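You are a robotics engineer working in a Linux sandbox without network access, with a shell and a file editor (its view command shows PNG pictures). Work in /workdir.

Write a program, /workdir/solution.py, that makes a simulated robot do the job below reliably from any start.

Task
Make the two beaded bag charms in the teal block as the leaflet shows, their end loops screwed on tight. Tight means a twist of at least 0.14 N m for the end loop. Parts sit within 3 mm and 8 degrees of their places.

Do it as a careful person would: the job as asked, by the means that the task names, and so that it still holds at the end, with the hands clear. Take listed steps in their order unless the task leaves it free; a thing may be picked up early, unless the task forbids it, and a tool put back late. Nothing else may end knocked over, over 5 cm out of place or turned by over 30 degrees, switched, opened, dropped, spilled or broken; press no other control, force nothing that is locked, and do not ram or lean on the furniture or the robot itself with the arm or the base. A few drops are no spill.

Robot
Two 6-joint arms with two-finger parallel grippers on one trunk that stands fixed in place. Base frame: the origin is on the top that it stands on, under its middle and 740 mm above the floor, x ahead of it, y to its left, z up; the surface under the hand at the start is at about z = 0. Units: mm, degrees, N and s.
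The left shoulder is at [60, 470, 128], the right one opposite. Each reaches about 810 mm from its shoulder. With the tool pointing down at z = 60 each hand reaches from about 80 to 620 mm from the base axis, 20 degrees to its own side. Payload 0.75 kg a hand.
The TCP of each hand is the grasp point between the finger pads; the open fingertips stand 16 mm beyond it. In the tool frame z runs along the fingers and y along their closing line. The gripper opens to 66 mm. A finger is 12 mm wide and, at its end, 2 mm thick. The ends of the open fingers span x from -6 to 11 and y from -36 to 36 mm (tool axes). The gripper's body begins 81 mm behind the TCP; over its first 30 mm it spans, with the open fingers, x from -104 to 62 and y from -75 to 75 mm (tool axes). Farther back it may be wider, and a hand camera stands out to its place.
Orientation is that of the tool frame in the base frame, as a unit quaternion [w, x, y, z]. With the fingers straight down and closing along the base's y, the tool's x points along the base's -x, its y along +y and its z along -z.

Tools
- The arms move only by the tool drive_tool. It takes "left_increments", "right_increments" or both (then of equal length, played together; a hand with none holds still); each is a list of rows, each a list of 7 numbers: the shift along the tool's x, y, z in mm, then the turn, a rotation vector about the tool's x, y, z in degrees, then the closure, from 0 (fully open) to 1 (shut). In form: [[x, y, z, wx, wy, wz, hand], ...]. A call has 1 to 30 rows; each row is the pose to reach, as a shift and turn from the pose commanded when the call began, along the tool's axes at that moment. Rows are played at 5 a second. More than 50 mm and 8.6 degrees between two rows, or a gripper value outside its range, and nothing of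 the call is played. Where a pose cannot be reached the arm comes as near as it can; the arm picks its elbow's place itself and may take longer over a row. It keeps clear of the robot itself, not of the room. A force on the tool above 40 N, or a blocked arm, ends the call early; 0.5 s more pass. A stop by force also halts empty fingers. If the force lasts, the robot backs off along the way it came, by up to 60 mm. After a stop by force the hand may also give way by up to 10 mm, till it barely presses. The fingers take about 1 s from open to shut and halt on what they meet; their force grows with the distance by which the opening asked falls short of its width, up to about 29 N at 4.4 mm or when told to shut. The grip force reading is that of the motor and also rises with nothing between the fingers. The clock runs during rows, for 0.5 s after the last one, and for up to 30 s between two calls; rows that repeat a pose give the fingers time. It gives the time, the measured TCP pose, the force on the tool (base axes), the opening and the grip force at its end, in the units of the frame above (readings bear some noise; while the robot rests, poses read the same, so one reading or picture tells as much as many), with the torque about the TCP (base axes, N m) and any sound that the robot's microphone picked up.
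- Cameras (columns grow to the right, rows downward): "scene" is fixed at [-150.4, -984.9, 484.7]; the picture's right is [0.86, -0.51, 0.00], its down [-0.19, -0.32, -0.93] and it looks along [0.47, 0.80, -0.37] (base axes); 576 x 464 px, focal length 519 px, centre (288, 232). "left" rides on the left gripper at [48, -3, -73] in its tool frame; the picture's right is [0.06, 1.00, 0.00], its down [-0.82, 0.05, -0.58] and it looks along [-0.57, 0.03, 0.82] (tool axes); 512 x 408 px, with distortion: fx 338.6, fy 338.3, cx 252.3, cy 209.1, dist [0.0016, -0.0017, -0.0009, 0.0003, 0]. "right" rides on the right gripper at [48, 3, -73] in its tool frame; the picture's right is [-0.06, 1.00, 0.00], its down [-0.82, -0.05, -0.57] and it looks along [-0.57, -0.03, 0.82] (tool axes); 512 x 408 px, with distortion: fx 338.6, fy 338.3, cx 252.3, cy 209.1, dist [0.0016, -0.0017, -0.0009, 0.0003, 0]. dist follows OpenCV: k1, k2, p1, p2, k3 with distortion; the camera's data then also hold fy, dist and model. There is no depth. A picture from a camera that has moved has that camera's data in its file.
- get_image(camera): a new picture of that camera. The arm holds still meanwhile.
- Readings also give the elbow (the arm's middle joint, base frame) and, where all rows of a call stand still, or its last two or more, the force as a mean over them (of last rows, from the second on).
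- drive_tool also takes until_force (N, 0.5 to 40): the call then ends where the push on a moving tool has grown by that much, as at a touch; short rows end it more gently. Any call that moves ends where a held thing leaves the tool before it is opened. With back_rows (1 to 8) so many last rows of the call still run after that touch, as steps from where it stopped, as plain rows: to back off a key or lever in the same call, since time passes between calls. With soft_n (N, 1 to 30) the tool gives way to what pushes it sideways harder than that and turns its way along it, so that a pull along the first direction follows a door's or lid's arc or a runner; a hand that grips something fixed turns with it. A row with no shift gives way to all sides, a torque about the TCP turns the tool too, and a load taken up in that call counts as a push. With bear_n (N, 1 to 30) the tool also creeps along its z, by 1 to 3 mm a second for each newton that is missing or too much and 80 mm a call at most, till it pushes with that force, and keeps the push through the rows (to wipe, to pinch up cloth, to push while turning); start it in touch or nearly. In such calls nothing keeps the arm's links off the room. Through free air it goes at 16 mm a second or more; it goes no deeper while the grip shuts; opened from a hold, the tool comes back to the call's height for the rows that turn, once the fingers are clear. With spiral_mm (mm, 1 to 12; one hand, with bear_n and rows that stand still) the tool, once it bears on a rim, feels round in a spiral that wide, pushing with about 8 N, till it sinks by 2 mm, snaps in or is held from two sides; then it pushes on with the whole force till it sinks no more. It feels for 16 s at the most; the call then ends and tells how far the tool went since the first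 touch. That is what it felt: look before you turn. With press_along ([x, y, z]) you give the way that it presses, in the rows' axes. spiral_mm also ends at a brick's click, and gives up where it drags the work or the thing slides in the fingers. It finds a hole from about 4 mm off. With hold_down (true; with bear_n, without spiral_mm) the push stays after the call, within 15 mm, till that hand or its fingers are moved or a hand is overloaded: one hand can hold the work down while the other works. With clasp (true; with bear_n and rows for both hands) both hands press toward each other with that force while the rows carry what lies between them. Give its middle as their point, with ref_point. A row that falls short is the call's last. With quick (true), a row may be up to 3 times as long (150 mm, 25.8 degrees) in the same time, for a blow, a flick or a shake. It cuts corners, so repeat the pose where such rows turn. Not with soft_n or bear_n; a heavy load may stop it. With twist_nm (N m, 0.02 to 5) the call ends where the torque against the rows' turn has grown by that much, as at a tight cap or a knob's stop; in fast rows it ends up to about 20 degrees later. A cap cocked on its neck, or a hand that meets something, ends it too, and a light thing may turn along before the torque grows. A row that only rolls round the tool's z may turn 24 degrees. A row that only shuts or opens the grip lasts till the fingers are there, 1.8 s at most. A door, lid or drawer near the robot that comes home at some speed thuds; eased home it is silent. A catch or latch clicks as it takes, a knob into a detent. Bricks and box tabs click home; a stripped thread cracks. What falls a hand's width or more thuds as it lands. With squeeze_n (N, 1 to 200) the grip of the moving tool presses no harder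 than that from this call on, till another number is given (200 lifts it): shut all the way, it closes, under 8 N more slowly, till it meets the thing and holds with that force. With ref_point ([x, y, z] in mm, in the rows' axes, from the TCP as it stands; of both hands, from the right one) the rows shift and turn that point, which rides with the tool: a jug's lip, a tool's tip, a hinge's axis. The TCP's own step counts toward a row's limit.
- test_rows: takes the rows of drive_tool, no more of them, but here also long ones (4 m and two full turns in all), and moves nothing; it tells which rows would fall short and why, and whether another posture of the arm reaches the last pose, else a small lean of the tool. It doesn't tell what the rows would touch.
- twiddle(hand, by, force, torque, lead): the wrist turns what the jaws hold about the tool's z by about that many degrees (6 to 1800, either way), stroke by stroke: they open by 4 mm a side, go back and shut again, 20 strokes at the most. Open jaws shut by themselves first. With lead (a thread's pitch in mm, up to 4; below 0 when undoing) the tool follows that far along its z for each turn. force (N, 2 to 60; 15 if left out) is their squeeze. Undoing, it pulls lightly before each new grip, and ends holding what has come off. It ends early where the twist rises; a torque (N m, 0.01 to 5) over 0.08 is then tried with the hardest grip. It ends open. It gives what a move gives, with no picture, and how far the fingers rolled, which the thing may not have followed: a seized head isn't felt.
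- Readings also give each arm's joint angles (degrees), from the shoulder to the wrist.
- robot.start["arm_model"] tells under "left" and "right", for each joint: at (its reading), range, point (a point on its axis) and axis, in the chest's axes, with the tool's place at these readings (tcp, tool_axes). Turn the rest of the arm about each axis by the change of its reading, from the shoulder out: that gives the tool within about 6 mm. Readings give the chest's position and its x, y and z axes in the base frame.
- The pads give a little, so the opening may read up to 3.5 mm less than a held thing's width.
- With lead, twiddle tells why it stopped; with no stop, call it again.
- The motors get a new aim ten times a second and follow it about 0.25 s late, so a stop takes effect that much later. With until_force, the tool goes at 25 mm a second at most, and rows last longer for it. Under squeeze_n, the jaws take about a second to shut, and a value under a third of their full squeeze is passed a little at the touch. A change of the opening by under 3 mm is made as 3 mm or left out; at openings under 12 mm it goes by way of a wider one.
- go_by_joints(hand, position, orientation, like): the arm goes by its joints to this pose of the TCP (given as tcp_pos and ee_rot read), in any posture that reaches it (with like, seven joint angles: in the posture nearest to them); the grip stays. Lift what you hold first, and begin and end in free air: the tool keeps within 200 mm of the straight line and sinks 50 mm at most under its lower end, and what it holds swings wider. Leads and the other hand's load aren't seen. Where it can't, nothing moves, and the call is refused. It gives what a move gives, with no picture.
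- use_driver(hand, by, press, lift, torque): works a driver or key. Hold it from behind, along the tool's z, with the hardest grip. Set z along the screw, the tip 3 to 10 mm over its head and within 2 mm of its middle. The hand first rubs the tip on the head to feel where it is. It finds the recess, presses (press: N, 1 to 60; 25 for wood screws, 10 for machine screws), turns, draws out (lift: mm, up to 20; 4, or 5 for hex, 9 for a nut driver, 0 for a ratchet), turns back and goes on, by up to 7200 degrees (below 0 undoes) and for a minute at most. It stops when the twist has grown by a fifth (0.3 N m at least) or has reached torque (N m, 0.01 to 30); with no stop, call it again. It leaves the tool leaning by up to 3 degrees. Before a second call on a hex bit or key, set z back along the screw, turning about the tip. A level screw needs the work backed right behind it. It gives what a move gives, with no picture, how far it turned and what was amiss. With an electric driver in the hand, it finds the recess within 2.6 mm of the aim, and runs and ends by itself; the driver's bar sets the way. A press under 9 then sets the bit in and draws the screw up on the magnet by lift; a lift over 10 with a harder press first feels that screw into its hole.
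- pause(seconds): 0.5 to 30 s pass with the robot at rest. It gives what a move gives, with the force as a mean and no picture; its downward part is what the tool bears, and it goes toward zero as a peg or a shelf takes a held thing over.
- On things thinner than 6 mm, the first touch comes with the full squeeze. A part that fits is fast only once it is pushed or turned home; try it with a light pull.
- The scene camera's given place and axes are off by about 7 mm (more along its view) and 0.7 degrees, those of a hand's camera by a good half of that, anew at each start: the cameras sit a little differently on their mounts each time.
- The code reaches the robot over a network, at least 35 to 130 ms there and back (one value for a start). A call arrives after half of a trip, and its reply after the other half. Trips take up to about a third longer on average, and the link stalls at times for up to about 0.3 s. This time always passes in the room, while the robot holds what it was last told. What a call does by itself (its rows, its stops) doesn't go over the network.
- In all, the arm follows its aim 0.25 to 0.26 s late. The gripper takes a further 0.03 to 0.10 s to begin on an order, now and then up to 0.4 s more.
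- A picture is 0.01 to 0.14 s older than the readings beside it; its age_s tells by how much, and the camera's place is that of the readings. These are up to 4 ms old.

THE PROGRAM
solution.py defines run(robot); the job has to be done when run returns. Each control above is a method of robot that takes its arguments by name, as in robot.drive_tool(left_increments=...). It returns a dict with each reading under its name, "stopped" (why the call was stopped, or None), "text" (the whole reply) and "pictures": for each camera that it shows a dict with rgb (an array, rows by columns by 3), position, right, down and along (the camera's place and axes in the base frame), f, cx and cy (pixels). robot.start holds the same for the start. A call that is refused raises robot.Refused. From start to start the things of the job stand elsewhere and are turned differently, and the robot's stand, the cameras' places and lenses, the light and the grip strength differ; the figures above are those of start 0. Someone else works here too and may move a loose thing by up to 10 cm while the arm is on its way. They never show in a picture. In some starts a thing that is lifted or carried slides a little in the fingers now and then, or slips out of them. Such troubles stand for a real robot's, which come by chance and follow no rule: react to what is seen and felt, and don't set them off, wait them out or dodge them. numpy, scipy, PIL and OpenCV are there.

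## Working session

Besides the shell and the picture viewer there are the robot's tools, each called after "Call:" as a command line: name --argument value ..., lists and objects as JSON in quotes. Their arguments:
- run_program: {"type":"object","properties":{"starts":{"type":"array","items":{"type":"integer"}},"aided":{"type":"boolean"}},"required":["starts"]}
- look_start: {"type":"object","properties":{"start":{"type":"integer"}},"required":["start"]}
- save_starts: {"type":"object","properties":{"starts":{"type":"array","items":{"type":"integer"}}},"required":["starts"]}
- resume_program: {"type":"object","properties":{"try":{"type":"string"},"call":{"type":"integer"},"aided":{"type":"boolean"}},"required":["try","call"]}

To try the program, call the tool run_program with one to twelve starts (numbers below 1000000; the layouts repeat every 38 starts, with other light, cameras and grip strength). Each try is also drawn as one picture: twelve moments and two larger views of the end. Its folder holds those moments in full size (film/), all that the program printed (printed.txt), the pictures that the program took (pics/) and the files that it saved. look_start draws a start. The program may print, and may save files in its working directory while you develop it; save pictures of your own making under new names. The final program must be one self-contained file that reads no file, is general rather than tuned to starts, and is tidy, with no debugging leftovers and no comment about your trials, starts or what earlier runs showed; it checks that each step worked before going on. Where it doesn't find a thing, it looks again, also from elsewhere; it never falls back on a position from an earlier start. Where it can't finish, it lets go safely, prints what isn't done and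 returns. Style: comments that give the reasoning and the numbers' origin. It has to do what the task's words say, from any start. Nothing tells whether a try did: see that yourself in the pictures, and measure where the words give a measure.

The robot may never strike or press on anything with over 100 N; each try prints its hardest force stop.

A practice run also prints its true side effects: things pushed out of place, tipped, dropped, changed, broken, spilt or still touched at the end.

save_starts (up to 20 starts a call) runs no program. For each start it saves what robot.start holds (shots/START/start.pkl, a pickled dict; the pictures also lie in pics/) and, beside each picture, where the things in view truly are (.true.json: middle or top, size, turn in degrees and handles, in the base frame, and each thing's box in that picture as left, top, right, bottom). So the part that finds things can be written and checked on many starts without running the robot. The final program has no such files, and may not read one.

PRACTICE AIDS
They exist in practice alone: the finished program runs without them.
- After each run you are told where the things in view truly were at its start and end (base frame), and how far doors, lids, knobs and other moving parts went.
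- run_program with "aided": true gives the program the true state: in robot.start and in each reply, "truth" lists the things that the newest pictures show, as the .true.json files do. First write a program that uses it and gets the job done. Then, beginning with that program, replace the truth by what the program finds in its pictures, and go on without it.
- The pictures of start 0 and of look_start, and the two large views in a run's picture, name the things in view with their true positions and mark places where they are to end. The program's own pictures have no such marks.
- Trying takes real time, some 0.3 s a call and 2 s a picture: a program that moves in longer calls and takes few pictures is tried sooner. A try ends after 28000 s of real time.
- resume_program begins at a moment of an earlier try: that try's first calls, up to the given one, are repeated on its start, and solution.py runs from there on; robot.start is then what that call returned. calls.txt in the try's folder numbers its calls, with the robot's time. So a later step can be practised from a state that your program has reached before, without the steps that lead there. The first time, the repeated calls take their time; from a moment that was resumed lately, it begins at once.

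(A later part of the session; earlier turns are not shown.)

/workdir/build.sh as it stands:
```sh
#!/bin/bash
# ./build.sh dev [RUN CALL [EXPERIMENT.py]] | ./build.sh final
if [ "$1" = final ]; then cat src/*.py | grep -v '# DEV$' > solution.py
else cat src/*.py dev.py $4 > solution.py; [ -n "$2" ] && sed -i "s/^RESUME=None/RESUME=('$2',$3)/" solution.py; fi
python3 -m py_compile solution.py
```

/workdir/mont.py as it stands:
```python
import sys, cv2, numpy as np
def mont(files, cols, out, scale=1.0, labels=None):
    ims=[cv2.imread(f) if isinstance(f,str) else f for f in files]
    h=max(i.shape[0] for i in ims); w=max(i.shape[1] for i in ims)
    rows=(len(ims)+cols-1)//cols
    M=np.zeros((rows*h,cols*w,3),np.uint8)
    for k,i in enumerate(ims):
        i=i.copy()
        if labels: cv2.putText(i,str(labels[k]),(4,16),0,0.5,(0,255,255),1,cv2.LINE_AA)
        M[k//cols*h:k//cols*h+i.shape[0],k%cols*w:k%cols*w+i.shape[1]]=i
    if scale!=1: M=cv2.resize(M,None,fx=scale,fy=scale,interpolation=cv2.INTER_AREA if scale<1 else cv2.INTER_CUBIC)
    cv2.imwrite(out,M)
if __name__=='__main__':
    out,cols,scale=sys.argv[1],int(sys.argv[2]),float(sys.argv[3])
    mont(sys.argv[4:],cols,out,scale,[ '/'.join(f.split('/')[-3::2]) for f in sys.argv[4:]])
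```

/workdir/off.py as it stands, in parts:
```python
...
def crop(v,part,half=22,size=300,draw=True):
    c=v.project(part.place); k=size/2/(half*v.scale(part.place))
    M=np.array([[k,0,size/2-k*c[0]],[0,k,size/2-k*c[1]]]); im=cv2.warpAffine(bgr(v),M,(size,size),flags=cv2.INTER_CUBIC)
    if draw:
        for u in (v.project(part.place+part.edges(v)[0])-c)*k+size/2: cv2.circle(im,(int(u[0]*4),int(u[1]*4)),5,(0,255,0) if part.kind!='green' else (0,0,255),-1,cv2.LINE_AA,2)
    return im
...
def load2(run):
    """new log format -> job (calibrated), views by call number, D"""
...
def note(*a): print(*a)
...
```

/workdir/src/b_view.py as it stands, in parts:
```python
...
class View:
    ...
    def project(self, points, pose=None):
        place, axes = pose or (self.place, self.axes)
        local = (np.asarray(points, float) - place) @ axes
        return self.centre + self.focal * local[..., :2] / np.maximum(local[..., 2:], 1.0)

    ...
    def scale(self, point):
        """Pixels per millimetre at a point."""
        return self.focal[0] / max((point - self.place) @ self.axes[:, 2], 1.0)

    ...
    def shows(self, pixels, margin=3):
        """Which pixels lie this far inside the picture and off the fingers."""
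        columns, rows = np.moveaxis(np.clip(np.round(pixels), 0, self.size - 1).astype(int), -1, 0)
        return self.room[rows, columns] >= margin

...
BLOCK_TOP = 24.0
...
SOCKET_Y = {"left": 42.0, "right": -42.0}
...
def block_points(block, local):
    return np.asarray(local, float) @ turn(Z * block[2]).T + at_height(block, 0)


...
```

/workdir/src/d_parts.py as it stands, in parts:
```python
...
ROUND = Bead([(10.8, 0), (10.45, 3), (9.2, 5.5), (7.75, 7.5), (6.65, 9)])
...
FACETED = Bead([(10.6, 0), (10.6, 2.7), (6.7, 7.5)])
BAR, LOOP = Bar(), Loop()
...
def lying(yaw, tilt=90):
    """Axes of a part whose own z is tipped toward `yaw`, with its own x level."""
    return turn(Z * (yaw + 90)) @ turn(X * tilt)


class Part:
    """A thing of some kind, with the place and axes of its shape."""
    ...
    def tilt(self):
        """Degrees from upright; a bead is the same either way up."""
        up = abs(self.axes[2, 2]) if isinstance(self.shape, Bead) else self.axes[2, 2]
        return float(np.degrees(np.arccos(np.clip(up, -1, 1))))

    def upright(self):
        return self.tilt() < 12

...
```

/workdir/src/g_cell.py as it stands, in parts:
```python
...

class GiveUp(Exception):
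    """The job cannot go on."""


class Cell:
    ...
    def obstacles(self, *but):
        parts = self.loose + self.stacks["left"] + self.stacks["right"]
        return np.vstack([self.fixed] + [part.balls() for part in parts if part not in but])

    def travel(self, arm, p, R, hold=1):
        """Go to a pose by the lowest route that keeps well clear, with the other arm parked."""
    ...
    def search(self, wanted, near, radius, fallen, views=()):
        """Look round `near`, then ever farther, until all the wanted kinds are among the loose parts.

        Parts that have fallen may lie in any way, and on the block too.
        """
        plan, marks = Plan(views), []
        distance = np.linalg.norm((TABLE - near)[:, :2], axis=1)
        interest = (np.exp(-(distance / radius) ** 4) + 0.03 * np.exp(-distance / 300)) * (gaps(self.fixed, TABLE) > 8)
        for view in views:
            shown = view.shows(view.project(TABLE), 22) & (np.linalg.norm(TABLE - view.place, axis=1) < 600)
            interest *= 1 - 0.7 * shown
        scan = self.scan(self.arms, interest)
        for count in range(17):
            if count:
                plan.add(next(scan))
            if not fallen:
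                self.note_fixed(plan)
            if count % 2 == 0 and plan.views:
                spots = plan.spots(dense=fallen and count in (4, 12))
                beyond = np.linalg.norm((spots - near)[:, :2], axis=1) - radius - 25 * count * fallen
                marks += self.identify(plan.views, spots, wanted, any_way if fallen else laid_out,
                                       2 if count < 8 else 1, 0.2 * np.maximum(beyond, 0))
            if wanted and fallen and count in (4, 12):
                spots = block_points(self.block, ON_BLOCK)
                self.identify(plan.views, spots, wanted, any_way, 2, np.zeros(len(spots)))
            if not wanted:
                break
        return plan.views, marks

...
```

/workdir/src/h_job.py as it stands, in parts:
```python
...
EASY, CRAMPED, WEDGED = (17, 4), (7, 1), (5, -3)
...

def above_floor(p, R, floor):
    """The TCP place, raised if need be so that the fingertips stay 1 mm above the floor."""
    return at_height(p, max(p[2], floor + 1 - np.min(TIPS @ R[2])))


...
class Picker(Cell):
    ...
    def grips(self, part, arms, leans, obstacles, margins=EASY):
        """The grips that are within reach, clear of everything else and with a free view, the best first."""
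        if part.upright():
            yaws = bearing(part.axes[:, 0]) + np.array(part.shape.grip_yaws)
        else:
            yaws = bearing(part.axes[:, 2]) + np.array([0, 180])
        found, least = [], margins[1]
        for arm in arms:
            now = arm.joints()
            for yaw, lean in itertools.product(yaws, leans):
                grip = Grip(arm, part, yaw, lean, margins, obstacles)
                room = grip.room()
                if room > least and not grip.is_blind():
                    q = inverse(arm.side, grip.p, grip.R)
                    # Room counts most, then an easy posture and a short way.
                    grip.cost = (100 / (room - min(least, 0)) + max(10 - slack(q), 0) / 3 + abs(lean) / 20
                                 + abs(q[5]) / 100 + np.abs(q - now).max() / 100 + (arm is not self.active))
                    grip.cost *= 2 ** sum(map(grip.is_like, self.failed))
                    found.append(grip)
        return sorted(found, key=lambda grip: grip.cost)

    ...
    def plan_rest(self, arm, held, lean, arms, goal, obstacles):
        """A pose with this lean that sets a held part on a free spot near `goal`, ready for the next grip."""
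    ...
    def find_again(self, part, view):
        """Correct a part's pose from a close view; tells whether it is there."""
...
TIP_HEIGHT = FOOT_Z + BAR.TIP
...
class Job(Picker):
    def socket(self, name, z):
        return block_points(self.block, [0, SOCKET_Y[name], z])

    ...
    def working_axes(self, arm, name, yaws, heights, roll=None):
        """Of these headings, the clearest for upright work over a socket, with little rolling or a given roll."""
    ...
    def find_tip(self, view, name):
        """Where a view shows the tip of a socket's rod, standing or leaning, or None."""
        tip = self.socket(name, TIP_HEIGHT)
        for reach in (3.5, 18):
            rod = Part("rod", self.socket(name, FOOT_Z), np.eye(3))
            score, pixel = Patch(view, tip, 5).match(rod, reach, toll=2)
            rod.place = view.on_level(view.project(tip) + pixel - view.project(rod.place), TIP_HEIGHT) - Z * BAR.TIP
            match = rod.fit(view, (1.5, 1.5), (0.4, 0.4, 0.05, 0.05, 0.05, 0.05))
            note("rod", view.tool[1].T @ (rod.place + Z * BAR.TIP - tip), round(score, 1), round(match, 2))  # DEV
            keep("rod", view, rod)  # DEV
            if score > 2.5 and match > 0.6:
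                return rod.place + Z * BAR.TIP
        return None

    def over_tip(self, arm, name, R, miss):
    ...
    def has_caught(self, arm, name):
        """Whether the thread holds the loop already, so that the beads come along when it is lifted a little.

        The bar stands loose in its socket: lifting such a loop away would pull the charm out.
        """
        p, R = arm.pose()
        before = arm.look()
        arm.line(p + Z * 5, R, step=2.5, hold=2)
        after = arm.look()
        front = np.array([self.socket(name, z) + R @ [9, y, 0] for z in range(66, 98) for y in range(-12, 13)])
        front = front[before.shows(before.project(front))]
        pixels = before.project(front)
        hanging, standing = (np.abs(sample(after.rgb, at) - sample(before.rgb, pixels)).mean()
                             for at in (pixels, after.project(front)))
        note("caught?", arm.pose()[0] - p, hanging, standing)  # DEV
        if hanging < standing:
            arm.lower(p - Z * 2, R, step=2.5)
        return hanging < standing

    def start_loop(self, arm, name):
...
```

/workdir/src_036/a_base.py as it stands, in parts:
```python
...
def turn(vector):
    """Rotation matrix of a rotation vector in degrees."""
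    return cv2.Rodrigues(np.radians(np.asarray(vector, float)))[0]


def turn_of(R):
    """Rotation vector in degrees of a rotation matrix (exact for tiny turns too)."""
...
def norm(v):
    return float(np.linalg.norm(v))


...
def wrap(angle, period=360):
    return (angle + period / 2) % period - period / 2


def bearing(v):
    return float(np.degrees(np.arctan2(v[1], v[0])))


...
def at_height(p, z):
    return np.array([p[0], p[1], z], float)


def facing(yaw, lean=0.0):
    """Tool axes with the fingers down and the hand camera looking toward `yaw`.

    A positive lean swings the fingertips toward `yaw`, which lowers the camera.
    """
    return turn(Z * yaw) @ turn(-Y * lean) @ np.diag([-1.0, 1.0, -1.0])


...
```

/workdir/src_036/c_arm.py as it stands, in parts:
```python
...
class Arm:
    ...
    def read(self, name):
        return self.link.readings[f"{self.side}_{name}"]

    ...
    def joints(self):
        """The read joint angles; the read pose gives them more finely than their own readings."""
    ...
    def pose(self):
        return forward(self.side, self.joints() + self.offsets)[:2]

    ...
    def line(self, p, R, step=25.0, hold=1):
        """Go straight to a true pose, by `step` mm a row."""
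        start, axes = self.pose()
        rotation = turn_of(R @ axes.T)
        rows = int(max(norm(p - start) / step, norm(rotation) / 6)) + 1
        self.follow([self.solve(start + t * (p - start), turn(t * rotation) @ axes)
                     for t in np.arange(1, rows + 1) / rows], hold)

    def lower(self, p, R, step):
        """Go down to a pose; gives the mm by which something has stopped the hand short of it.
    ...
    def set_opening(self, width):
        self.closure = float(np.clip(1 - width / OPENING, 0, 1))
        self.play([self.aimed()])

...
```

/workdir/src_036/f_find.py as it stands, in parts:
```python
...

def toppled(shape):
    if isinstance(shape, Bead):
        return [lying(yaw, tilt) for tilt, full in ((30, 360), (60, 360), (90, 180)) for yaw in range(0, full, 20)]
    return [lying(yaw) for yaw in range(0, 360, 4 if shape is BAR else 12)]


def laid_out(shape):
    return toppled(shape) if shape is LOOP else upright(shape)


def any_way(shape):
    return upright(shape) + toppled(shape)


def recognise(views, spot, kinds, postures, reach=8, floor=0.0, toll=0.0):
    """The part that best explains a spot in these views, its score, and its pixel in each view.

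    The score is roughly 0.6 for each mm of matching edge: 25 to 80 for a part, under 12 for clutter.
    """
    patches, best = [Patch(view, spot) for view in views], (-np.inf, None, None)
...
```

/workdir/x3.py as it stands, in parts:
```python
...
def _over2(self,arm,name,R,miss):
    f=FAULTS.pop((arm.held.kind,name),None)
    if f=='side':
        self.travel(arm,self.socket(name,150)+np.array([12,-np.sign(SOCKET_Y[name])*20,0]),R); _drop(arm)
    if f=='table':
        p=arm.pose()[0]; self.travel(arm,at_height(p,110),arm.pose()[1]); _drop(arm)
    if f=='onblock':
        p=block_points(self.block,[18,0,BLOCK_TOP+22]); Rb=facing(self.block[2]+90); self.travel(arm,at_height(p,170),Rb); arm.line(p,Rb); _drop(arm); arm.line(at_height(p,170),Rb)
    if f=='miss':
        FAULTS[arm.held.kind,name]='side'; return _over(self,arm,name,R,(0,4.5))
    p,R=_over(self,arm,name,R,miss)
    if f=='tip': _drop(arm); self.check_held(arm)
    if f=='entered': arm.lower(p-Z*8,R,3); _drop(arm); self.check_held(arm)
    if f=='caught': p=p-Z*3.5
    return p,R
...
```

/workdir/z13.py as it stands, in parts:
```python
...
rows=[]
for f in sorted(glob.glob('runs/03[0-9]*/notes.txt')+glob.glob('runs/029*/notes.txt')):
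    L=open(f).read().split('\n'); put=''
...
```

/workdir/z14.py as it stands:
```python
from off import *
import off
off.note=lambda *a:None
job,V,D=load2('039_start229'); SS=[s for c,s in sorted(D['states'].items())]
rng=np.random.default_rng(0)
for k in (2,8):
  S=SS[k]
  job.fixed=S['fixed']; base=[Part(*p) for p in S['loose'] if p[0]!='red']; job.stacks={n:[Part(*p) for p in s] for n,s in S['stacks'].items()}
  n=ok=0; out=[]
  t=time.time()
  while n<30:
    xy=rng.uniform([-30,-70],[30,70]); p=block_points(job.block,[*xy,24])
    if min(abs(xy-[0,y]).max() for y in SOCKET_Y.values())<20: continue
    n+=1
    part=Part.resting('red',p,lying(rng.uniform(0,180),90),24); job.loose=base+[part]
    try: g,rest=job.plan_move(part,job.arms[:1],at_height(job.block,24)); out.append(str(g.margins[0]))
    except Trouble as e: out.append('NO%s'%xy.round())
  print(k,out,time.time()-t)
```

```bash
cd /workdir && grep -H "TROUBLE" runs/029*/notes.txt runs/03[0-4]*/notes.txt runs/039*/notes.txt runs/025*/notes.txt | sed 's#runs/##; s#/notes.txt##' | cut -c1-110; ls -d runs/029* runs/03[0-4]* runs/025* | wc -l; cat src/c_arm.py
```

```text
029_start15:175 287 TROUBLE the white is not in the fingers as it should be
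029_start17:295 445 TROUBLE the gold is not in the fingers as it should be
029_start17:377 556 TROUBLE stopped in row 6 (right hand): the held thing left the tool; the commanded pose is
029_start18:93 157 TROUBLE the red is not in the fingers as it should be
031_start20:149 246 TROUBLE there is no way to move the black
031_start20:151 249 TROUBLE there is no way to move the black
031_start20:153 252 TROUBLE there is no way to move the black
031_start20:155 255 TROUBLE there is no way to move the black
031_start20:157 257 TROUBLE there is no way to move the black
031_start20:159 260 TROUBLE there is no way to move the black
031_start20:161 262 TROUBLE there is no way to move the black
031_start20:163 265 TROUBLE there is no way to move the black
032_start30:549 876 TROUBLE stopped in row 6 (right hand): the held thing left the tool; the commanded pose is
033_start103:367 567 TROUBLE the gold is not in the fingers as it should be
033_start103:375 578 TROUBLE the gold is not in the fingers as it should be
033_start103:383 590 TROUBLE the gold is not in the fingers as it should be
033_start103:391 603 TROUBLE the gold is not in the fingers as it should be
033_start103:399 615 TROUBLE the gold is not in the fingers as it should be
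033_start103:407 626 TROUBLE the gold is not in the fingers as it should be
033_start103:415 637 TROUBLE the gold is not in the fingers as it should be
033_start103:423 649 TROUBLE the gold is not in the fingers as it should be
033_start35:109 196 TROUBLE the green is not in the fingers as it should be
033_start37:186 295 TROUBLE the black is not in the fingers as it should be
039_start229:54 108 TROUBLE stopped in row 2 (left hand): the held thing left the tool; the commanded pose is 
039_start229:383 572 TROUBLE the end loop is not on its rod
025_start1:149 246 TROUBLE the black is not in the fingers as it should be
025_start10:508 834 TROUBLE the end loop is not on its rod
025_start10:549 915 TROUBLE stopped in row 10 (right hand): the force on the tool passed its limit at 50 N (th
025_start10:602 1009 TROUBLE the end loop is not on its rod
025_start4:191 295 TROUBLE the blue is not in the fingers as it should be
025_start6:55 119 TROUBLE the bar slipped out
025_start8:105 186 TROUBLE the fingers met something at the red
025_start9:316 477 TROUBLE stopped in row 10 (left hand): the force on the tool passed its limit at 43 N (the 
43


# ---------------------------------------------------------------- the arms

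OPENING = 66.0
# Fitted to 600 approaches in free air, in degrees: how far each joint sags for a mm of
# lever, its friction, and the friction that each degree of sag adds. 0.6 mm is left over.
GIVE = np.array([0, 0.002, 0.00148, 0.0077, 0.005, 0])
FRICTION = np.array([0.134, 0.171, 0.304, 0.134, 0.185, 0.141])
LOAD_FRICTION = np.array([0, 0.544, 0.235, 0.13, 0.13, 0])
ROLL_STIFFNESS = 0.14       # N m for each degree that the last joint trails, by the torque readings


def from_quaternion(quaternion):
    w, vector = quaternion[0], np.array(quaternion[1:], float)
    return turn(unit(vector) * 2 * np.degrees(np.arctan2(norm(vector), w)))


def to_quaternion(R):
    vector = turn_of(R)
    half = np.radians(norm(vector)) / 2
    return [float(v) for v in (np.cos(half), *(unit(vector) * np.sin(half)))]


class Trouble(Exception):
    """A step went wrong in a way that another try may mend."""


class Link:
    """The robot, with its newest readings."""

    def __init__(self, robot):
        self.robot, self.readings = robot, robot.start

    def call(self, name, **arguments):
        reply = getattr(self.robot, name)(**arguments)
        if "left_tcp_pos" in reply:
            self.readings = reply
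        return reply


class Arm:
    """One arm in true coordinates: its readings plus the calibrated joint offsets."""

    def __init__(self, link, side):
        self.link, self.side = link, side
        self.closure = 0.0
        self.held = None                            # the part in the fingers, in tool axes
        self.aim = self.read_pose()                 # the commanded pose, in the readings' terms
        self.lens = View(link.robot.start["pictures"][side])
        p, R = self.aim
        self.given_mount = R.T @ (self.lens.place - p), R.T @ self.lens.axes
        self.correct(np.zeros(12))
        self.open_width, self.fingertips = self.read("width"), None
        self.lens.arm, self.lens.width = self, self.open_width
        self.lens.mask_fingers()

    def correct(self, errors):
        self.errors, self.offsets = errors, errors[:6]
        self.mount = self.given_mount[0] + errors[6:9], self.given_mount[1] @ turn(errors[9:])

    def read(self, name):
        return self.link.readings[f"{self.side}_{name}"]

    def read_pose(self):
        return np.array(self.read("tcp_pos"), float), from_quaternion(self.read("ee_rot"))

    def joints(self):
        """The read joint angles; the read pose gives them more finely than their own readings."""
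        q = np.delete(self.read("joint angles"), 2) * MIRROR[self.side]
        p, R = self.read_pose()
        for _ in range(2):
            now, axes = forward(self.side, q)[:2]
            weights = np.repeat([1, 2.0], 3)
            J = jacobian(self.side, q) * weights[:, None]
            q = q + np.linalg.solve(J.T @ J + 0.5 * np.eye(6), J.T @ (np.r_[p - now, turn_of(R @ axes.T)] * weights))
        return q

    def pose(self):
        return forward(self.side, self.joints() + self.offsets)[:2]

    def solve(self, p, R):
        """The joint readings at which the tool truly has this pose."""
        return inverse(self.side, p, R) - self.offsets

    def look(self):
        view = View(self.link.call("get_image", camera=self.side)["pictures"][self.side], self.joints())
        view.arm, view.width = self, self.read("width")
        self.locate(view)
        view.mask_fingers()
        return view

    def locate(self, view):
        view.tool = p, R = forward(self.side, view.q + self.offsets)[:2]
        view.place, view.axes = p + R @ self.mount[0], R @ self.mount[1]

    def play(self, path, hold=1):
        """Command a list of joint vectors, one a row unless a step is longer than a row may be."""
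        poses = [self.aim]
        for before, q in zip([self.aimed(), *path], path):
            p, R = forward(self.side, q)[:2]
            pieces = int(max(norm(p - poses[-1][0]) / 45, norm(turn_of(poses[-1][1].T @ R)) / 7.8)) + 1
            poses += [forward(self.side, step)[:2] for step in np.linspace(before, q, pieces + 1)[1:]]
        poses = poses[1:] + poses[-1:] * hold
        while poses:
            p, R = self.aim
            rows = []
            for place, axes in poses[:30]:
                rotation = turn_of(R.T @ axes)
                if rows and norm(rotation) > 150:       # a rotation vector flips at half a turn
                    break
                rows.append([*map(float, R.T @ (place - p)), *map(float, rotation), self.closure])
            try:
                stopped = self.link.call("drive_tool", **{f"{self.side}_increments": rows})["stopped"]
            except self.link.robot.Refused as refusal:
                stopped = str(refusal)
            self.aim, poses = poses[len(rows) - 1], poses[len(rows):]
            # Weight and friction alone leave the tool up to 36 mm and 3.5 degrees off its command.
            place, axes = self.read_pose()
            if stopped or norm(place - self.aim[0]) > 55 or norm(turn_of(axes.T @ self.aim[1])) > 8:
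                self.anchor()
                raise Trouble(stopped or "the arm could not follow")

    def aimed(self):
        return inverse(self.side, *self.aim)

    def lag(self, q, way):
        """How far weight and friction leave the joints off their command, after they turned `way` (-1 to 1)."""
        _, R, places, axes = forward(self.side, q)
        hand = 50 * R[:, 2]
        forearm = hand + places[4] - places[2]
        whole = forearm + 1.43 * (places[2] - places[1])
        sag = GIVE * np.sum(axes * np.cross(Z, [whole, whole, forearm, hand, hand, hand]), 1)
        return sag - way * (FRICTION + LOAD_FRICTION * np.abs(sag))

    def follow(self, path, hold=1):
        """Take the joints along a path, each commanded past its goal by its lag."""
        commands, before, run = [], self.joints(), np.zeros(6)
        for q in path:
            change = q - before
            run = np.where(run * change < 0, 0, run) + change       # the turn since the last reversal
            commands.append(q - self.lag(q, np.clip(12 * run, -1, 1)))
            before = q
        self.play(commands, hold)

    def glide(self, goal, hold=1):
        """Go to the joint vector `goal`, all joints in proportion."""
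        start = self.joints()
        probes = [forward(self.side, q)[:2] for q in np.linspace(start, goal, 13)]
        rows = 12 * max(max(norm(b[0] - a[0]) / 32, norm(turn_of(a[1].T @ b[1])) / 7.2)
                        for a, b in zip(probes, probes[1:]))
        self.follow(np.linspace(start, goal, int(rows) + 2)[1:], hold)

    def line(self, p, R, step=25.0, hold=1):
        """Go straight to a true pose, by `step` mm a row."""
        start, axes = self.pose()
        rotation = turn_of(R @ axes.T)
        rows = int(max(norm(p - start) / step, norm(rotation) / 6)) + 1
        self.follow([self.solve(start + t * (p - start), turn(t * rotation) @ axes)
                     for t in np.arange(1, rows + 1) / rows], hold)

    def lower(self, p, R, step):
        """Go down to a pose; gives the mm by which something has stopped the hand short of it.

        At long reach, friction alone may leave the hand 4 mm short. The force then
        reads under 4 N, and the rest of the way is asked for once more.
        """
        goal = p
        for _ in range(3):
            self.line(goal, R, step)
            short = self.pose()[0][2] - p[2]
            if short < 1.5 or self.read("contact_force")[2] > 6.5:
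                break
            goal = goal - Z * short
        return short

    def rise(self, height):
        """Go straight up to this height, or as far as the joints allow."""
        p, R = self.pose()
        reached = itertools.takewhile(lambda z: slack(inverse(self.side, at_height(p, z), R)) > -3,
                                      np.linspace(p[2], max(height, p[2]), 12))
        self.line(at_height(p, max(reached, default=p[2])), R, hold=2)

    def rest_at(self, p, R):
        """Command a pose with no allowance for friction, as the joints creep on while the hand works."""
        q = self.solve(p, R)
        self.play([q - self.lag(q, 0)], hold=0)

    def roll(self, angle, hold=1):
        """Turn the hand clockwise about the middle of its pads, by the wrist alone: the arm keeps its push."""
        start = self.aimed()
        R, wrist = forward(self.side, start)[1], jacobian(self.side, start)[:2, 3:5]
        self.play([start + np.r_[0, 0, 0, np.linalg.solve(wrist, (R @ (X - heading(step)))[:2] * PAD_X), step]
                   for step in np.linspace(0, angle, int(abs(angle) / 7.5) + 2)[1:]], hold)

    def twist(self):
        """The torque on the last joint in N m: the mean of its noisy reading and of what the joint's lag implies."""
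        read = self.read("torque") @ -self.read_pose()[1][:, 2]
        return (read + ROLL_STIFFNESS * (self.aimed()[5] - self.joints()[5])) / 2

    def set_opening(self, width):
        self.closure = float(np.clip(1 - width / OPENING, 0, 1))
        self.play([self.aimed()])

    def holding(self):
        """Whether the part is still in the fingers; the pads give, so the opening reads up to 3.5 mm less."""
        return self.held is not None and self.read("width") > self.held.shape.width - 5

    def anchor(self):
        """Make the commanded pose known again: rows are relative, a move by joints is absolute."""
        q = self.joints()
        self.aim = p, R = forward(self.side, q - self.lag(q, 0))[:2]
        try:
            self.link.call("go_by_joints", hand=self.side, position=p.tolist(), orientation=to_quaternion(R),
                           like=self.read("joint angles"))
        except self.link.robot.Refused:
            self.aim = self.read_pose()

    def settle(self, p, within=0.4, tries=4):
        """Take out the sideways error with the two wrist joints, which stick the least."""
        extra = np.zeros(6)
        for _ in range(tries):
            q = self.joints()
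            error = (p - self.pose()[0])[:2]
            if norm(error) < within:
                break
            step = np.zeros(6)
            step[3:5] = np.linalg.solve(jacobian(self.side, q + self.offsets)[:2, 3:5], error)
            self.follow([q + step + extra * (extra * step > 0)], hold=0)
            extra[3:5] += 0.5 * (q + step - self.joints())[3:5]      # a joint that stuck gets more next time
        return norm((p - self.pose()[0])[:2])


# ------------------------------------------------------------- calibration

# Spreads of an arm's joint offsets, its camera's shift and its camera's turn, from the task's figures.
ARM_SPREAD = np.array([1.5, 1.5, 1.5, 3, 3, 3, 3.5, 3.5, 3.5, 0.4, 0.4, 0.4])
# A picture is trusted no more than the readings tell the camera's pose: 0.4 mm and 0.12 degrees.
POSE_NOISE = np.repeat([0.4, 0.12], 3)


def sight_block(view, block, reaches):
    """Note in the view where its camera stood relative to the block, and how surely."""
    information = fit_block(view, block, SOCKET_Y, reaches, (15, 5), 0.75)
    if information is not None:
        back = turn(-Z * block[2])
        weight = np.linalg.inv(np.linalg.inv(information + 1e-4 * np.eye(6)) + np.diag(POSE_NOISE ** 2))
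        view.sighting = back @ (view.place - at_height(block, 0)), back @ view.axes, np.linalg.cholesky(weight).T
    view.arm.locate(view)


def calibrate(arms, views, block, marks=()):
    """Joint offsets and camera mounts of both arms, and the block's place, all at once.

    The block's sightings give each camera's true poses, the fingertips tie the
    camera to its fingers, and each mark (a height, and a list of views and
    pixels) is a part on the table that all of those rays have to meet.
    """
    def residuals(x):
        own = x[3:].reshape(len(arms), -1)
        found = [(own / ARM_SPREAD).ravel()]
        for arm, errors in zip(arms, own):
            arm.correct(errors)
            corners = [[tip, side * arm.open_width / 2, TIP_Z] for side in (-1, 1) for tip in (TIP_FAR, TIP_NEAR)]
            found.append((arm.lens.project(corners, arm.mount)[range(4), [0, 1, 0, 1]] - arm.fingertips) / 0.4)
        for view in views:
            view.arm.locate(view)
            if view.sighting:
                place, axes = block_points(x[:3], view.sighting[0]), turn(Z * x[2]) @ view.sighting[1]
                found.append(view.sighting[2] @ np.r_[axes.T @ (view.place - place), turn_of(axes.T @ view.axes)])
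        for height, rays in marks:
            points = np.array([view.on_level(pixel, height) for view, pixel in rays])
            meeting = np.average(points, axis=0, weights=[view.scale(points[0]) ** 2 for view, _ in rays])
            found += [(view.project(meeting) - pixel) / 0.9 for view, pixel in rays]
        return np.concatenate(found)

    fit = least_squares(residuals, np.r_[block, np.ravel([arm.errors for arm in arms])],
                        loss="soft_l1", f_scale=2, xtol=1e-4, max_nfev=25)
    residuals(fit.x)
    for view in views + [arm.lens for arm in arms]:
        view.mask_fingers()
    calibrate.fit = fit  # DEV
    return fit.x[:3]
```

```bash
cd /workdir && python3 - <<'E'
import re
p='src/h_job.py'; s=open(p).read()
old='''        if part.upright():
            yaws = bearing(part.axes[:, 0]) + np.array(part.shape.grip_yaws)
        else:
            yaws = bearing(part.axes[:, 2]) + np.array([0, 180])
        found, least = [], margins[1]
        for arm in arms:
            now = arm.joints()
            for yaw, lean in itertools.product(yaws, leans):'''
new='''        found, least = [], margins[1]
        for arm in arms:
            now = arm.joints()
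            for yaw, lean in itertools.product(grip_yaws(part, margins), leans):'''
assert old in s; s=s.replace(old,new)
old='''        if part.upright():
            change = min(wrap(bearing(part.axes[:, 0]) + np.array(part.shape.grip_yaws) - grip.yaw), key=abs)
        else:
            change = wrap(bearing(part.axes[:, 2]) - grip.yaw, 180)
'''
new='''        change = min(wrap(grip_yaws(part, grip.margins) - grip.yaw), key=abs)
'''
assert old in s; s=s.replace(old,new)
old='''def above_floor(p, R, floor):'''
new='''def grip_yaws(part, margins):
    """The headings of the hand at which its pads close across a resting part's axis."""
    if part.upright():
        return bearing(part.axes[:, 0]) + np.array(part.shape.grip_yaws)
    # Where there is no other way, a bead that is nearly a ball is taken askew.
    askew = [45, 135, 225, 315] * (margins is WEDGED and part.shape in (ROUND, FACETED))
    return bearing(part.axes[:, 2]) + np.array([0, 180] + askew)


def above_floor(p, R, floor):'''
assert old in s; s=s.replace(old,new,1)
old='''        tip = self.socket(name, TIP_HEIGHT)
        for reach in (3.5, 18):
'''
new='''        tip, least = self.socket(name, TIP_HEIGHT), 1
        for reach, share in ((3.5, 0.6), (18, 0.75)):
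'''
assert old in s; s=s.replace(old,new)
old='''            if score > 2.5 and match > 0.6:
                return rod.place + Z * BAR.TIP
        return None
'''
new='''            if score > least and match > share:
                return rod.place + Z * BAR.TIP
            # The tip scores 2 to 14 and a bare spot -7; farther off, a corner of the foot may score 5.
            least = max(score + 8, 2.5)
        return None
'''
assert old in s; s=s.replace(old,new)
old='''        if hanging < standing:
            arm.lower(p - Z * 2, R, step=2.5)
        return hanging < standing
'''
new='''        # Beads that hang on it differ from the first picture a quarter as much as beads that stand would.
        caught = hanging < 0.6 * standing
        if caught:
            arm.lower(p - Z * 2, R, step=2.5)
        return caught
'''
assert old in s; s=s.replace(old,new)
open(p,'w').write(s)
p='src/g_cell.py'; s=open(p).read()
old='''                spots = plan.spots(dense=fallen and count in (4, 12))
'''
new='''                spots = plan.spots(dense=fallen and count in (4, 12))
                spots = spots[np.linalg.norm(spots[:, :2] - self.block[:2], axis=1) < OWN_RANGE]
'''
assert old in s; s=s.replace(old,new)
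old='''

class GiveUp(Exception):'''
new='''# The job's parts lie within 410 mm of the block and may be moved by 100; what lies farther is other work.
OWN_RANGE = 525.0


class GiveUp(Exception):'''
assert old in s; s=s.replace(old,new)
open(p,'w').write(s)
E
sed -n 1,14p src/g_cell.py; python3 z14.py; python3 z12.py; grep -h "caught" runs/*/notes.txt | cut -c1-100; grep -n "def wrap" -A4 src/a_base.py
```

```text
# ------------------------------------------------- getting about and looking

LOOKOUT = 310.0             # a height at which the fingers pass over the stands
TABLE = np.array([[x, y, PLAN_HEIGHT] for x in range(-60, 660, 25) for y in range(-600, 601, 25)])
ON_BLOCK = np.array([[x, y, BLOCK_TOP + PLAN_HEIGHT] for x in (-23, 0, 23) for y in range(-63, 64, 21)])
# The job's parts lie within 410 mm of the block and may be moved by 100; what lies farther is other work.
OWN_RANGE = 525.0


class GiveUp(Exception):
    """The job cannot go on."""

2 ['7', '7', '17', '17', '5', '5', '17', '5', '17', '5', '5', '17', '17', '7', '17', '7', '17', 'NO[-4. 17.]', '7', '5', '17', '17', '17', '7', '17', '17', '17', '5', '17', '5'] 12.737259864807129
8 ['5', '5', '5', '17', '5', '17', '5', '7', '7', '5', '5', '7', '5', '17', '5', '5', '17', '17', '5', '5', '17', '7', 'NO[ 5. 14.]', '5', '5', '17', '5', '5', '7', '7'] 6.334439516067505
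0.8679245283018868
[ 2.69  0.01 11.17]
held red [ 2.69  0.01 11.17] [-3.4   0.07  0.06] [ 0.02 -0.28 -0.8 ] 0.23 far
rod [ 1.6  -0.87 -0.  ] 2.0 0.86
[312.95   0.48 113.  ] [313.38  -1.29 113.  ]
30 0 -40 (5, -3) 11; 30 40 -40 (17, 4) 12; 30 80 50 (17, 4) 17; 30 120 -40 (5, -3) 14; 30 160 25 (5, -3) 17; 30 200 25 (17, 4) 26; 30 240 0 (17, 4) 14; 30 280 50 (7, 1) 32; 30 320 25 (5, -3) 23; 90 0 -40 (5, -3) 11; 90 20 25 (17, 4) 27; 90 40 -40 (17, 4) 12; 90 60 -40 (17, 4) 12; 90 80 50 (17, 4) 17; 90 100 50 (7, 1) 33; 90 120 -40 (5, -3) 14; 90 140 50 (5, -3) 19; 90 160 50 (5, -3) 25; 634 1018 caught? [-0.3  0.   4.4] 3.8277295 16.025572
762 1236 caught? [ 0.4 -0.8  4.7] 15.710542 17.749636
571 785 caught? [ 0.2 -0.1  3.1] 3.638134 18.780567
717 1012 caught? [ 0.4 -0.   3.3] 22.138754 17.552694
401 568 caught? [ 0.2 -0.7  8. ] 53.02084 26.721613
374 550 caught? [-0.4  0.2  2.5] 16.578934 18.537468
52:def wrap(angle, period=360):
53-    return (angle + period / 2) % period - period / 2
54-
55-
56-def bearing(v):
```

```bash
cd /workdir && python3 - <<'E'
p='src/f_find.py'; s=open(p).read()
old=s[s.index('def toppled(shape):'):s.index('def any_way(shape):')]
new='''def laid_out(shape):
    return [lying(yaw) for yaw in range(0, 360, 12)] if shape is LOOP else upright(shape)


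def toppled(shape):
    if shape is BAR:
        return [lying(yaw) for yaw in range(0, 360, 4)]
    if shape is LOOP:           # once it has rolled, its ring need not lie flat
        return [axes @ turn(Z * roll) for axes in laid_out(shape) for roll in range(0, 180, 45)]
    return [lying(yaw, tilt) for tilt, full in ((30, 360), (60, 360), (90, 180)) for yaw in range(0, full, 20)]


'''
s=s.replace(old,new); open(p,'w').write(s)
E
cat z11.py; grep -n "loop" runs/039_start229/notes.txt | cut -c1-120 | head -40
```

```text
from off import *
import off
job,V,D=load2('039_start229'); S=[s for c,s in sorted(D['states'].items())][2]
job.fixed=S['fixed']; job.loose=[Part(*p) for p in S['loose'] if p[0]!='red']; job.stacks={n:[Part(*p) for p in s] for n,s in S['stacks'].items()}
W=[from_pic(job,f'runs/038_start229/pics/{n}_left.png') for n in ('156','158','160','162')]
ims=[]
for spot in block_points(job.block,ON_BLOCK):
    best=[v for v in W if v.scale(spot)>0.5 and v.shows(v.project(spot),16*v.scale(spot))]
    sc,part,_=recognise(best,spot,{'red'},any_way,12,BLOCK_TOP)
    if sc>-20: print(spot,len(best),gaps(above(job.obstacles(),24),[spot]),round(sc),part.place,part.tilt(),gaps(above(job.obstacles(),24),[part.place]),[round(part.off_colour(v),2) for v in best]); ims+=[crop(v,part,40,250) for v in best]
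ims=ims[:12]
for t,c,kind,p,A in D['kept']:
    if kind=='loop' and 330<c<365: ims.append(crop(V[c],Part(kind,p,A),30,250))
mont(ims,6,'tmp/k.png')
15:45 84 found loop [ 376.6 -307.9    8. ] 90 35 6
16:45 84 found loop [237.3 104.5   8. ] 90 28 6
185:341 488 == PUT loop left
186:341 488 fetch loop left [238.8 104.8   8. ] -24 0 5.9 [187.4  -2.6  21. ]
187:344 497 again loop [256.3 104.    6. ] [17.5 -0.8 -2. ] 0 -24 0.0 0.11
188:352 510 found loop [225.  183.2   6. ] 0 17 4
189:352 510 fetch loop left [225.  183.2   6. ] 298 0 5.1 None
190:354 529 again loop [223.1 183.8   6. ] [-2.   0.6 -0. ] 0 22 0.51 0.07
191:357 533 down loop [ 0.6 -0.4  0.4]
193:359 534 taken loop [ 1.8 -0.  11.3] [-2.4 -0.   0.2] [ 0.2  0.2 15. ] 0
194:363 540 held loop [ 1.8 -0.  11.3] [-0.2 -0.2  0. ] [-0.3  0.6  5.5] 0.54 far
201:383 572 TROUBLE the end loop is not on its rod
202:388 584 placed loop [4.3 2.6 0. ] 1 [30.] 0.45
203:391 591 placed loop [-7.8  1.7  0. ] -1 [34.] 0.43
204:399 603 found loop [131.9   3.5   8. ] 90 33 2
205:399 603 fetch loop left [131.9   3.5   8. ] 0 0 6.1 [187.4  -2.6  21. ]
206:401 622 again loop [132.3   5.    8.1] [0.4 1.5 0.1] 90 67 0.86 0.06
207:404 625 down loop [-0.6 -0.1  0.3]
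209:406 626 taken loop [ 3.4 -0.1 12.9] [ 0.1 -0.1  0. ] [-0.1 -0.7  0. ] 0
210:409 633 held loop [ 3.4 -0.1 12.9] [ 0.4 -0.1  0. ] [ 0.2  1.2 -1.4] 0.61 
212:413 637 fetch loop right [189.4  -0.    8. ] -133 -40 10.7 [191.9  -7.4  17.2]
213:418 652 again loop [188.2   0.3   8. ] [-1.3  0.3  0. ] 90 67 0.83 0.07
214:421 656 down loop [-0.4  0.1 -0.5]
216:423 657 taken loop [ 3.7  0.1 12.5] [-0.4  0.1 -0.2] [ 1.9 -0.4 -2.3] 0
217:428 666 held loop [ 3.7  0.1 12.5] [-0.1 -0.5  0. ] [-0.3  0.7 -0.2] 0.58 
219:433 672 fetch loop right [190.3   0.8   6. ] -300 0 5.4 None
220:437 678 again loop [189.4  -1.2   6. ] [-0.9 -2.  -0. ] 0 44 0.64 0.12
221:440 682 down loop [-0.4  0.8  0.2]
223:442 683 taken loop [ 3.7 -0.1 10.1] [-0.1 -0.1 -0.1] [ 0.1  0.5 -2.3] 0
224:446 691 held loop [ 3.7 -0.1 10.1] [0.3 0.1 0.6] [-0.3  1.7  0.3] 0.53 
239:535 850 placed loop [-0.9 -0.6  0. ] 35 [14.] 0.08
240:535 850 == PUT loop right
241:535 850 fetch loop right [ 377.  -306.7    8. ] 240 50 13.2 [ 230.5 -169.2   13.6]
242:539 859 again loop [ 378.6 -304.3    7.9] [ 1.6  2.4 -0.1] 90 28 0.58 0.08
243:542 862 down loop [-1.9  0.2 -1.4]
245:544 863 taken loop [ 2.6 -0.4 16.4] [-0.4 -0.4  4.9] [-1.5  1.9 -1.4] 0
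246:550 876 held loop [ 2.6 -0.4 16.4] [0.3 0.1 0.7] [-0.1  3.4  0.3] 0.6 
248:554 881 fetch loop right [ 239.3 -174.4    6. ] 82 0 4.5 None
249:558 886 again loop [ 238.7 -174.6    6. ] [-0.6 -0.2  0. ] 0 41 0.82 0.09
250:558 886 fetch loop right [ 238.7 -174.6    6. ] 17 0 5.0 None
```

```bash
cd /workdir && cat > z15.py <<'E'
from off import *
import off
job,V,D=load2('039_start229'); S=D['states'][341]
job.fixed=S['fixed']
W=[V[c] for c in sorted(V) if 344<c<=352]; print([v.call for v in W])
spot=np.array([225,183,8.])
best=[v for v in W if v.shows(v.project(spot),16*v.scale(spot))]
t=time.time(); sc,part,_=recognise(best,spot,{'loop'},any_way,8); print(sc,part.place,part.tilt(),part.axes,time.time()-t)
ims=[crop(v,part,25,300) for v in best]
for p0 in (part,Part('loop',[225,183.2,6],np.eye(3))):
    p=Part('loop',p0.place,p0.axes); print(job.find_again(p,V[354]),p.axes); ims.append(crop(V[354],p,25,300))
mont(ims,3,'tmp/k.png')
E
python3 z15.py
```

```text
[346, 348, 350, 352]
21.062088305637502 [222.73 183.61   8.  ] 90.0 [[ 0.   -0.95  0.31]
 [ 0.   -0.31 -0.95]
 [ 1.    0.    0.  ]] 1.5999548435211182
again loop [223.71 183.41   8.  ] [ 0.98 -0.19  0.  ] 89 39 0.71 0.07
True [[ 0.01 -0.95  0.31]
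 [ 0.01 -0.31 -0.95]
 [ 1.    0.01  0.01]]
again loop [223.61 183.39   8.  ] [-1.39  0.19  2.  ] 90 22 0.65 0.07
True [[ 0.56 -0.78  0.27]
 [ 0.15 -0.22 -0.96]
 [ 0.81  0.58 -0.  ]]
```

View /workdir/tmp/k.png

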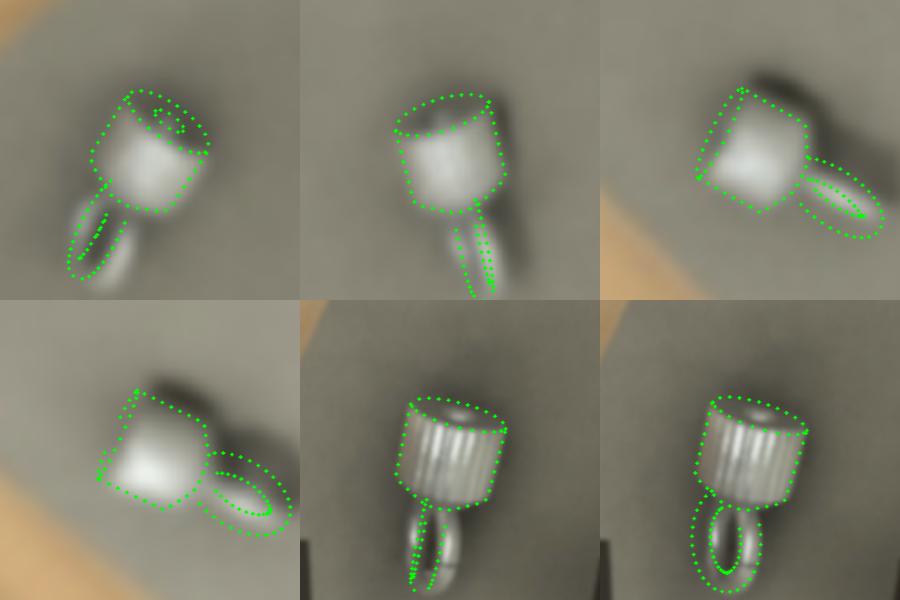

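```bash
cd /workdir && sed -i 's/for roll in range(0, 180, 45)\]/for roll in range(0, 180, 30)]/' src/f_find.py && python3 z15.py && cat > z16.py <<'E'
# does the wider posture set change what upright / flat-lying loops are taken for at hover?
from off import *
import off
out=[]
off.note=lambda *a:None
for run in sorted(glob.glob('runs/03[0-3]*')):
    job,V,D=load2(run[5:]); row=[]
    for t,c,kind,p,A in D['kept']:
        if t=='hover' and kind=='loop':
            a=Part(kind,p,A); b=Part(kind,p,A); ok=job.find_again(b,V[c])
            d=norm(turn_of(b.axes@a.axes.T)); d=min(d,norm(turn_of(b.axes@turn(Z*180)@a.axes.T)))
            if not ok or d>8 or norm(a.place-b.place)>0.8: row.append((c,ok,round(a.tilt()),round(b.tilt()),round(d),round(norm(a.place-b.place),1)))
            out.append(1)
    if row: print(run,row,flush=True)
print(len(out))
E
python3 z16.py
```

```text
[346, 348, 350, 352]
28.49890664128387 [222.9  184.04   8.  ] 90.0 [[ 0.48 -0.82  0.31]
 [ 0.15 -0.27 -0.95]
 [ 0.87  0.5   0.  ]] 2.3974790573120117
again loop [223.73 183.49   8.03] [ 0.84 -0.55  0.03] 90 43 0.74 0.06
True [[ 0.34 -0.88  0.33]
 [ 0.12 -0.31 -0.94]
 [ 0.93  0.36  0.  ]]
again loop [223.08 183.73   6.  ] [-1.92  0.53 -0.  ] 0 22 0.53 0.07
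True [[-0.86 -0.51 -0.  ]
 [ 0.51 -0.86  0.  ]
 [-0.   -0.    1.  ]]
runs/030_start22 [(347, True, 90, 90, 84, 22.4)]
runs/032_start30 [(558, False, 90, 90, 0, 0.0)]
runs/032_start34 [(501, False, 90, 90, 0, 0.0), (505, False, 90, 90, 0, 0.0)]
115
```

```bash
cd /workdir && grep -h "^34[0-9] \|^35[0-9] " runs/030_start22/notes.txt | cut -c1-120; grep -h "^55[0-9] \|^56[0-5] " runs/032_start30/notes.txt | cut -c1-120;  grep -h "^49[89] \|^50[0-9] " runs/032_start34/notes.txt | cut -c1-120; cat > z17.py <<'E'
from off import *
import off
ims=[]
for run,cs in (('030_start22',[347]),('032_start30',[558]),('032_start34',[501,505])):
    job,V,D=load2(run)
    for t,c,kind,p,A in D['kept']:
        if t=='hover' and kind=='loop' and c in cs:
            a=Part(kind,p,A); b=Part(kind,p,A); ok=job.find_again(b,V[c]); ims+=[crop(V[c],a,35,300),crop(V[c],b,35,300)]
mont(ims,4,'tmp/k.png')
E
python3 z17.py
```

```text
340 513 entry (0, 0) [ 0.2  0.2 -7.2] [-0.4, 0.2, 3.3]
341 515 bottom [-0.2  0.1 -0. ]
344 518 placed yellow [0. 0. 0.] 47 [11.] 0.17
344 518 == PUT loop left
344 518 fetch loop left [ 41.1 283.3   8. ] -120 -40 10.0 [315.   32.6  17.2]
347 526 again loop [ 36.5 280.1   8. ] [-4.6 -3.2 -0. ] 90 8 0.51 0.45
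352 534 found loop [ 27.7 304.3   8. ] 90 48 2
352 534 fetch loop left [ 27.7 304.3   8. ] -120 -40 9.4 [315.   32.6  17.2]
355 540 again loop [ 31.9 301.9   8. ] [ 4.2 -2.5 -0. ] 90 74 0.84 0.13
358 543 down loop [0.3 0.2 0.9]
359 544 gripped 15.2 24.2
555 885 found loop [ 384.6 -160.3    8. ] 90 27 2
555 885 fetch loop right [ 384.6 -160.3    8. ] 108 50 20.1 [ 367.7 -185.8   13.6]
558 891 again loop [ 394.2 -177.9    7.9] [  9.6 -17.6  -0.1] 90 11 0.42 0.3
563 898 found loop [ 384.4 -159.7    8. ] 90 20 2
563 898 fetch loop right [ 384.4 -159.7    8. ] -72 -40 20.5 [ 366.8 -182.4   17.2]
501 745 again loop [ 223.2 -234.8    8. ] [ 4.8 17.8 -0. ] 90 29 0.48 0.11
501 745 fetch loop left [ 223.2 -234.8    8. ] 268 50 11.6 [370.5 -40.3  13.6]
505 750 again loop [ 221.5 -240.6    8. ] [-1.7 -5.8 -0. ] 90 13 0.49 0.08
again loop [ 31.43 301.93   8.03] [-5.02 21.81  0.03] 90 49 0.8 0.13
again loop [ 392.17 -174.57    7.94] [-2.04  3.35  0.03] 90 3 0.43 0.2
again loop [ 220.99 -242.2     7.95] [-2.21 -7.4  -0.04] 90 16 0.5 0.09
again loop [ 222.93 -232.35    7.97] [ 1.46  8.3  -0.02] 90 11 0.41 0.12
```

View /workdir/tmp/k.png

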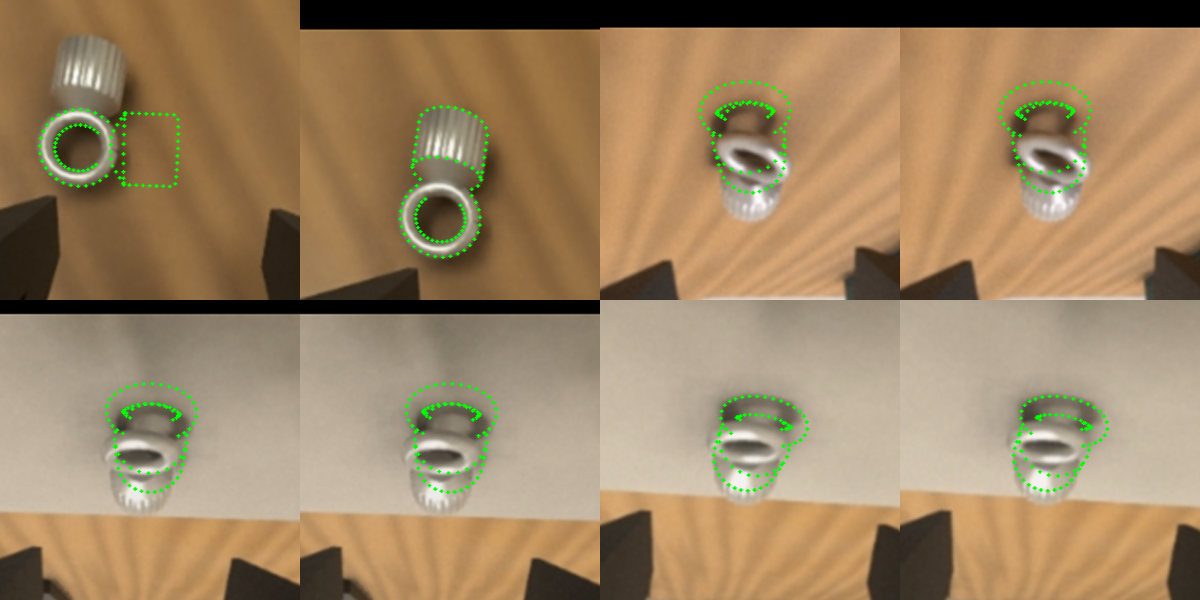

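```bash
cd /workdir && cat > z17.py <<'E'
from off import *
import off
ims=[]
for run,cs,pl in (('032_start30',[558],[384.6,-160.3,8]),('032_start34',[501,505],[218.4,-252.6,8])):
    job,V,D=load2(run)
    for t,c,kind,p,A in D['kept']:
        if t=='hover' and kind=='loop' and c in cs:
            b=Part(kind,pl,A); ok=job.find_again(b,V[c]); print(ok); ims+=[crop(V[c],b,35,300)]
mont(ims,4,'tmp/k.png')
E
python3 z17.py
```

```text
again loop [ 389.   -156.88    7.92] [ 4.4   3.42 -0.08] 90 16 0.63 0.13
True
again loop [ 220.4  -254.5     7.96] [ 2.   -1.9  -0.04] 90 29 0.73 0.08
True
again loop [ 220.51 -254.2     7.98] [ 2.11 -1.6  -0.02] 90 28 0.68 0.09
True
```

View /workdir/tmp/k.png

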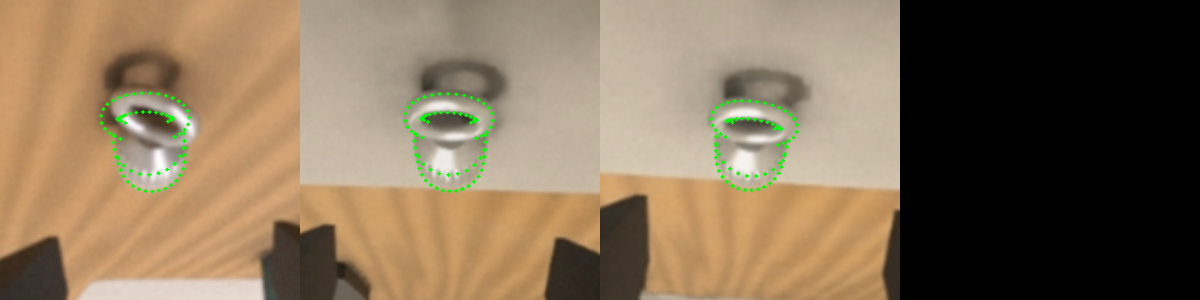

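```bash
cd /workdir && cat > x5.py <<'E'

# fault injection: beads tipped over, then only askew grips at first
FAULTS={('red','left'):'tilt',('green','right'):'tilt',('blue','right'):'between',('pink','left'):'between',('loop','left'):'side',('loop','right'):'miss'}
def _drop(arm):
    arm.set_opening(45); arm.set_opening(0); note('FAULT dropped',arm.pose()[0])
_over=Job.over_tip
ASKEW=[0]
def _over2(self,arm,name,R,miss):
    f=FAULTS.pop((arm.held.kind,name),None)
    if f=='side':
        self.travel(arm,self.socket(name,150)+np.array([12,-np.sign(SOCKET_Y[name])*20,0]),R); _drop(arm)
    if f=='tilt':
        p,Rb=self.plan_rest(arm,arm.held,52,self.arms,arm.pose()[0],self.obstacles())
        self.travel(arm,p+Z*35,Rb); arm.line(p+Z*2,Rb); arm.set_opening(45); arm.line(p+Z*45,Rb); _drop(arm); ASKEW[0]=1
    if f=='between':
        p=block_points(self.block,[6,0,BLOCK_TOP+30]); Rb=self.working_axes(arm,name,self.block[2]+np.array([90,-90]),(170,)); self.travel(arm,at_height(p,170),Rb)
        Rb=facing(bearing(-Rb[:,0]),0); arm.line(at_height(p,110),Rb); _drop(arm); arm.line(at_height(p,170),Rb)
    if f=='miss':
        return _over(self,arm,name,R,(0,3.5))
    return _over(self,arm,name,R,miss)
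Job.over_tip=_over2
_gy=grip_yaws
def grip_yaws(part,margins):
    y=_gy(part,margins)
    if ASKEW[0] and not part.upright() and part in JOB[0].loose and part.shape in (ROUND,FACETED): return bearing(part.axes[:,2])+np.array([45,135,225,315])
    return y
_take=Job.take
def _take2(self,grip):
    note('TAKE',grip.part.kind,round(grip.part.tilt()),round(wrap(bearing(grip.part.axes[:,2])-grip.yaw,180)),grip.margins); ASKEW[0]=0; _take(self,grip)
Job.take=_take2
E
sed -i "s/Rb=facing(bearing(-Rb\[:,0\]),0); arm.line(at_height(p,110),Rb); _drop(arm); arm.line(at_height(p,170),Rb)/_drop(arm)/; s/self.travel(arm,at_height(p,170),Rb)$/self.travel(arm,at_height(p,175),Rb); arm.line(at_height(p,150),Rb)/" x5.py; grep -n -A2 between\': x5.py | tail -3; ./build.sh dev "" "" x5.py
```

```text
15:    if f=='between':
16-        p=block_points(self.block,[6,0,BLOCK_TOP+30]); Rb=self.working_axes(arm,name,self.block[2]+np.array([90,-90]),(170,)); self.travel(arm,at_height(p,175),Rb); arm.line(at_height(p,150),Rb)
17-        _drop(arm)
```

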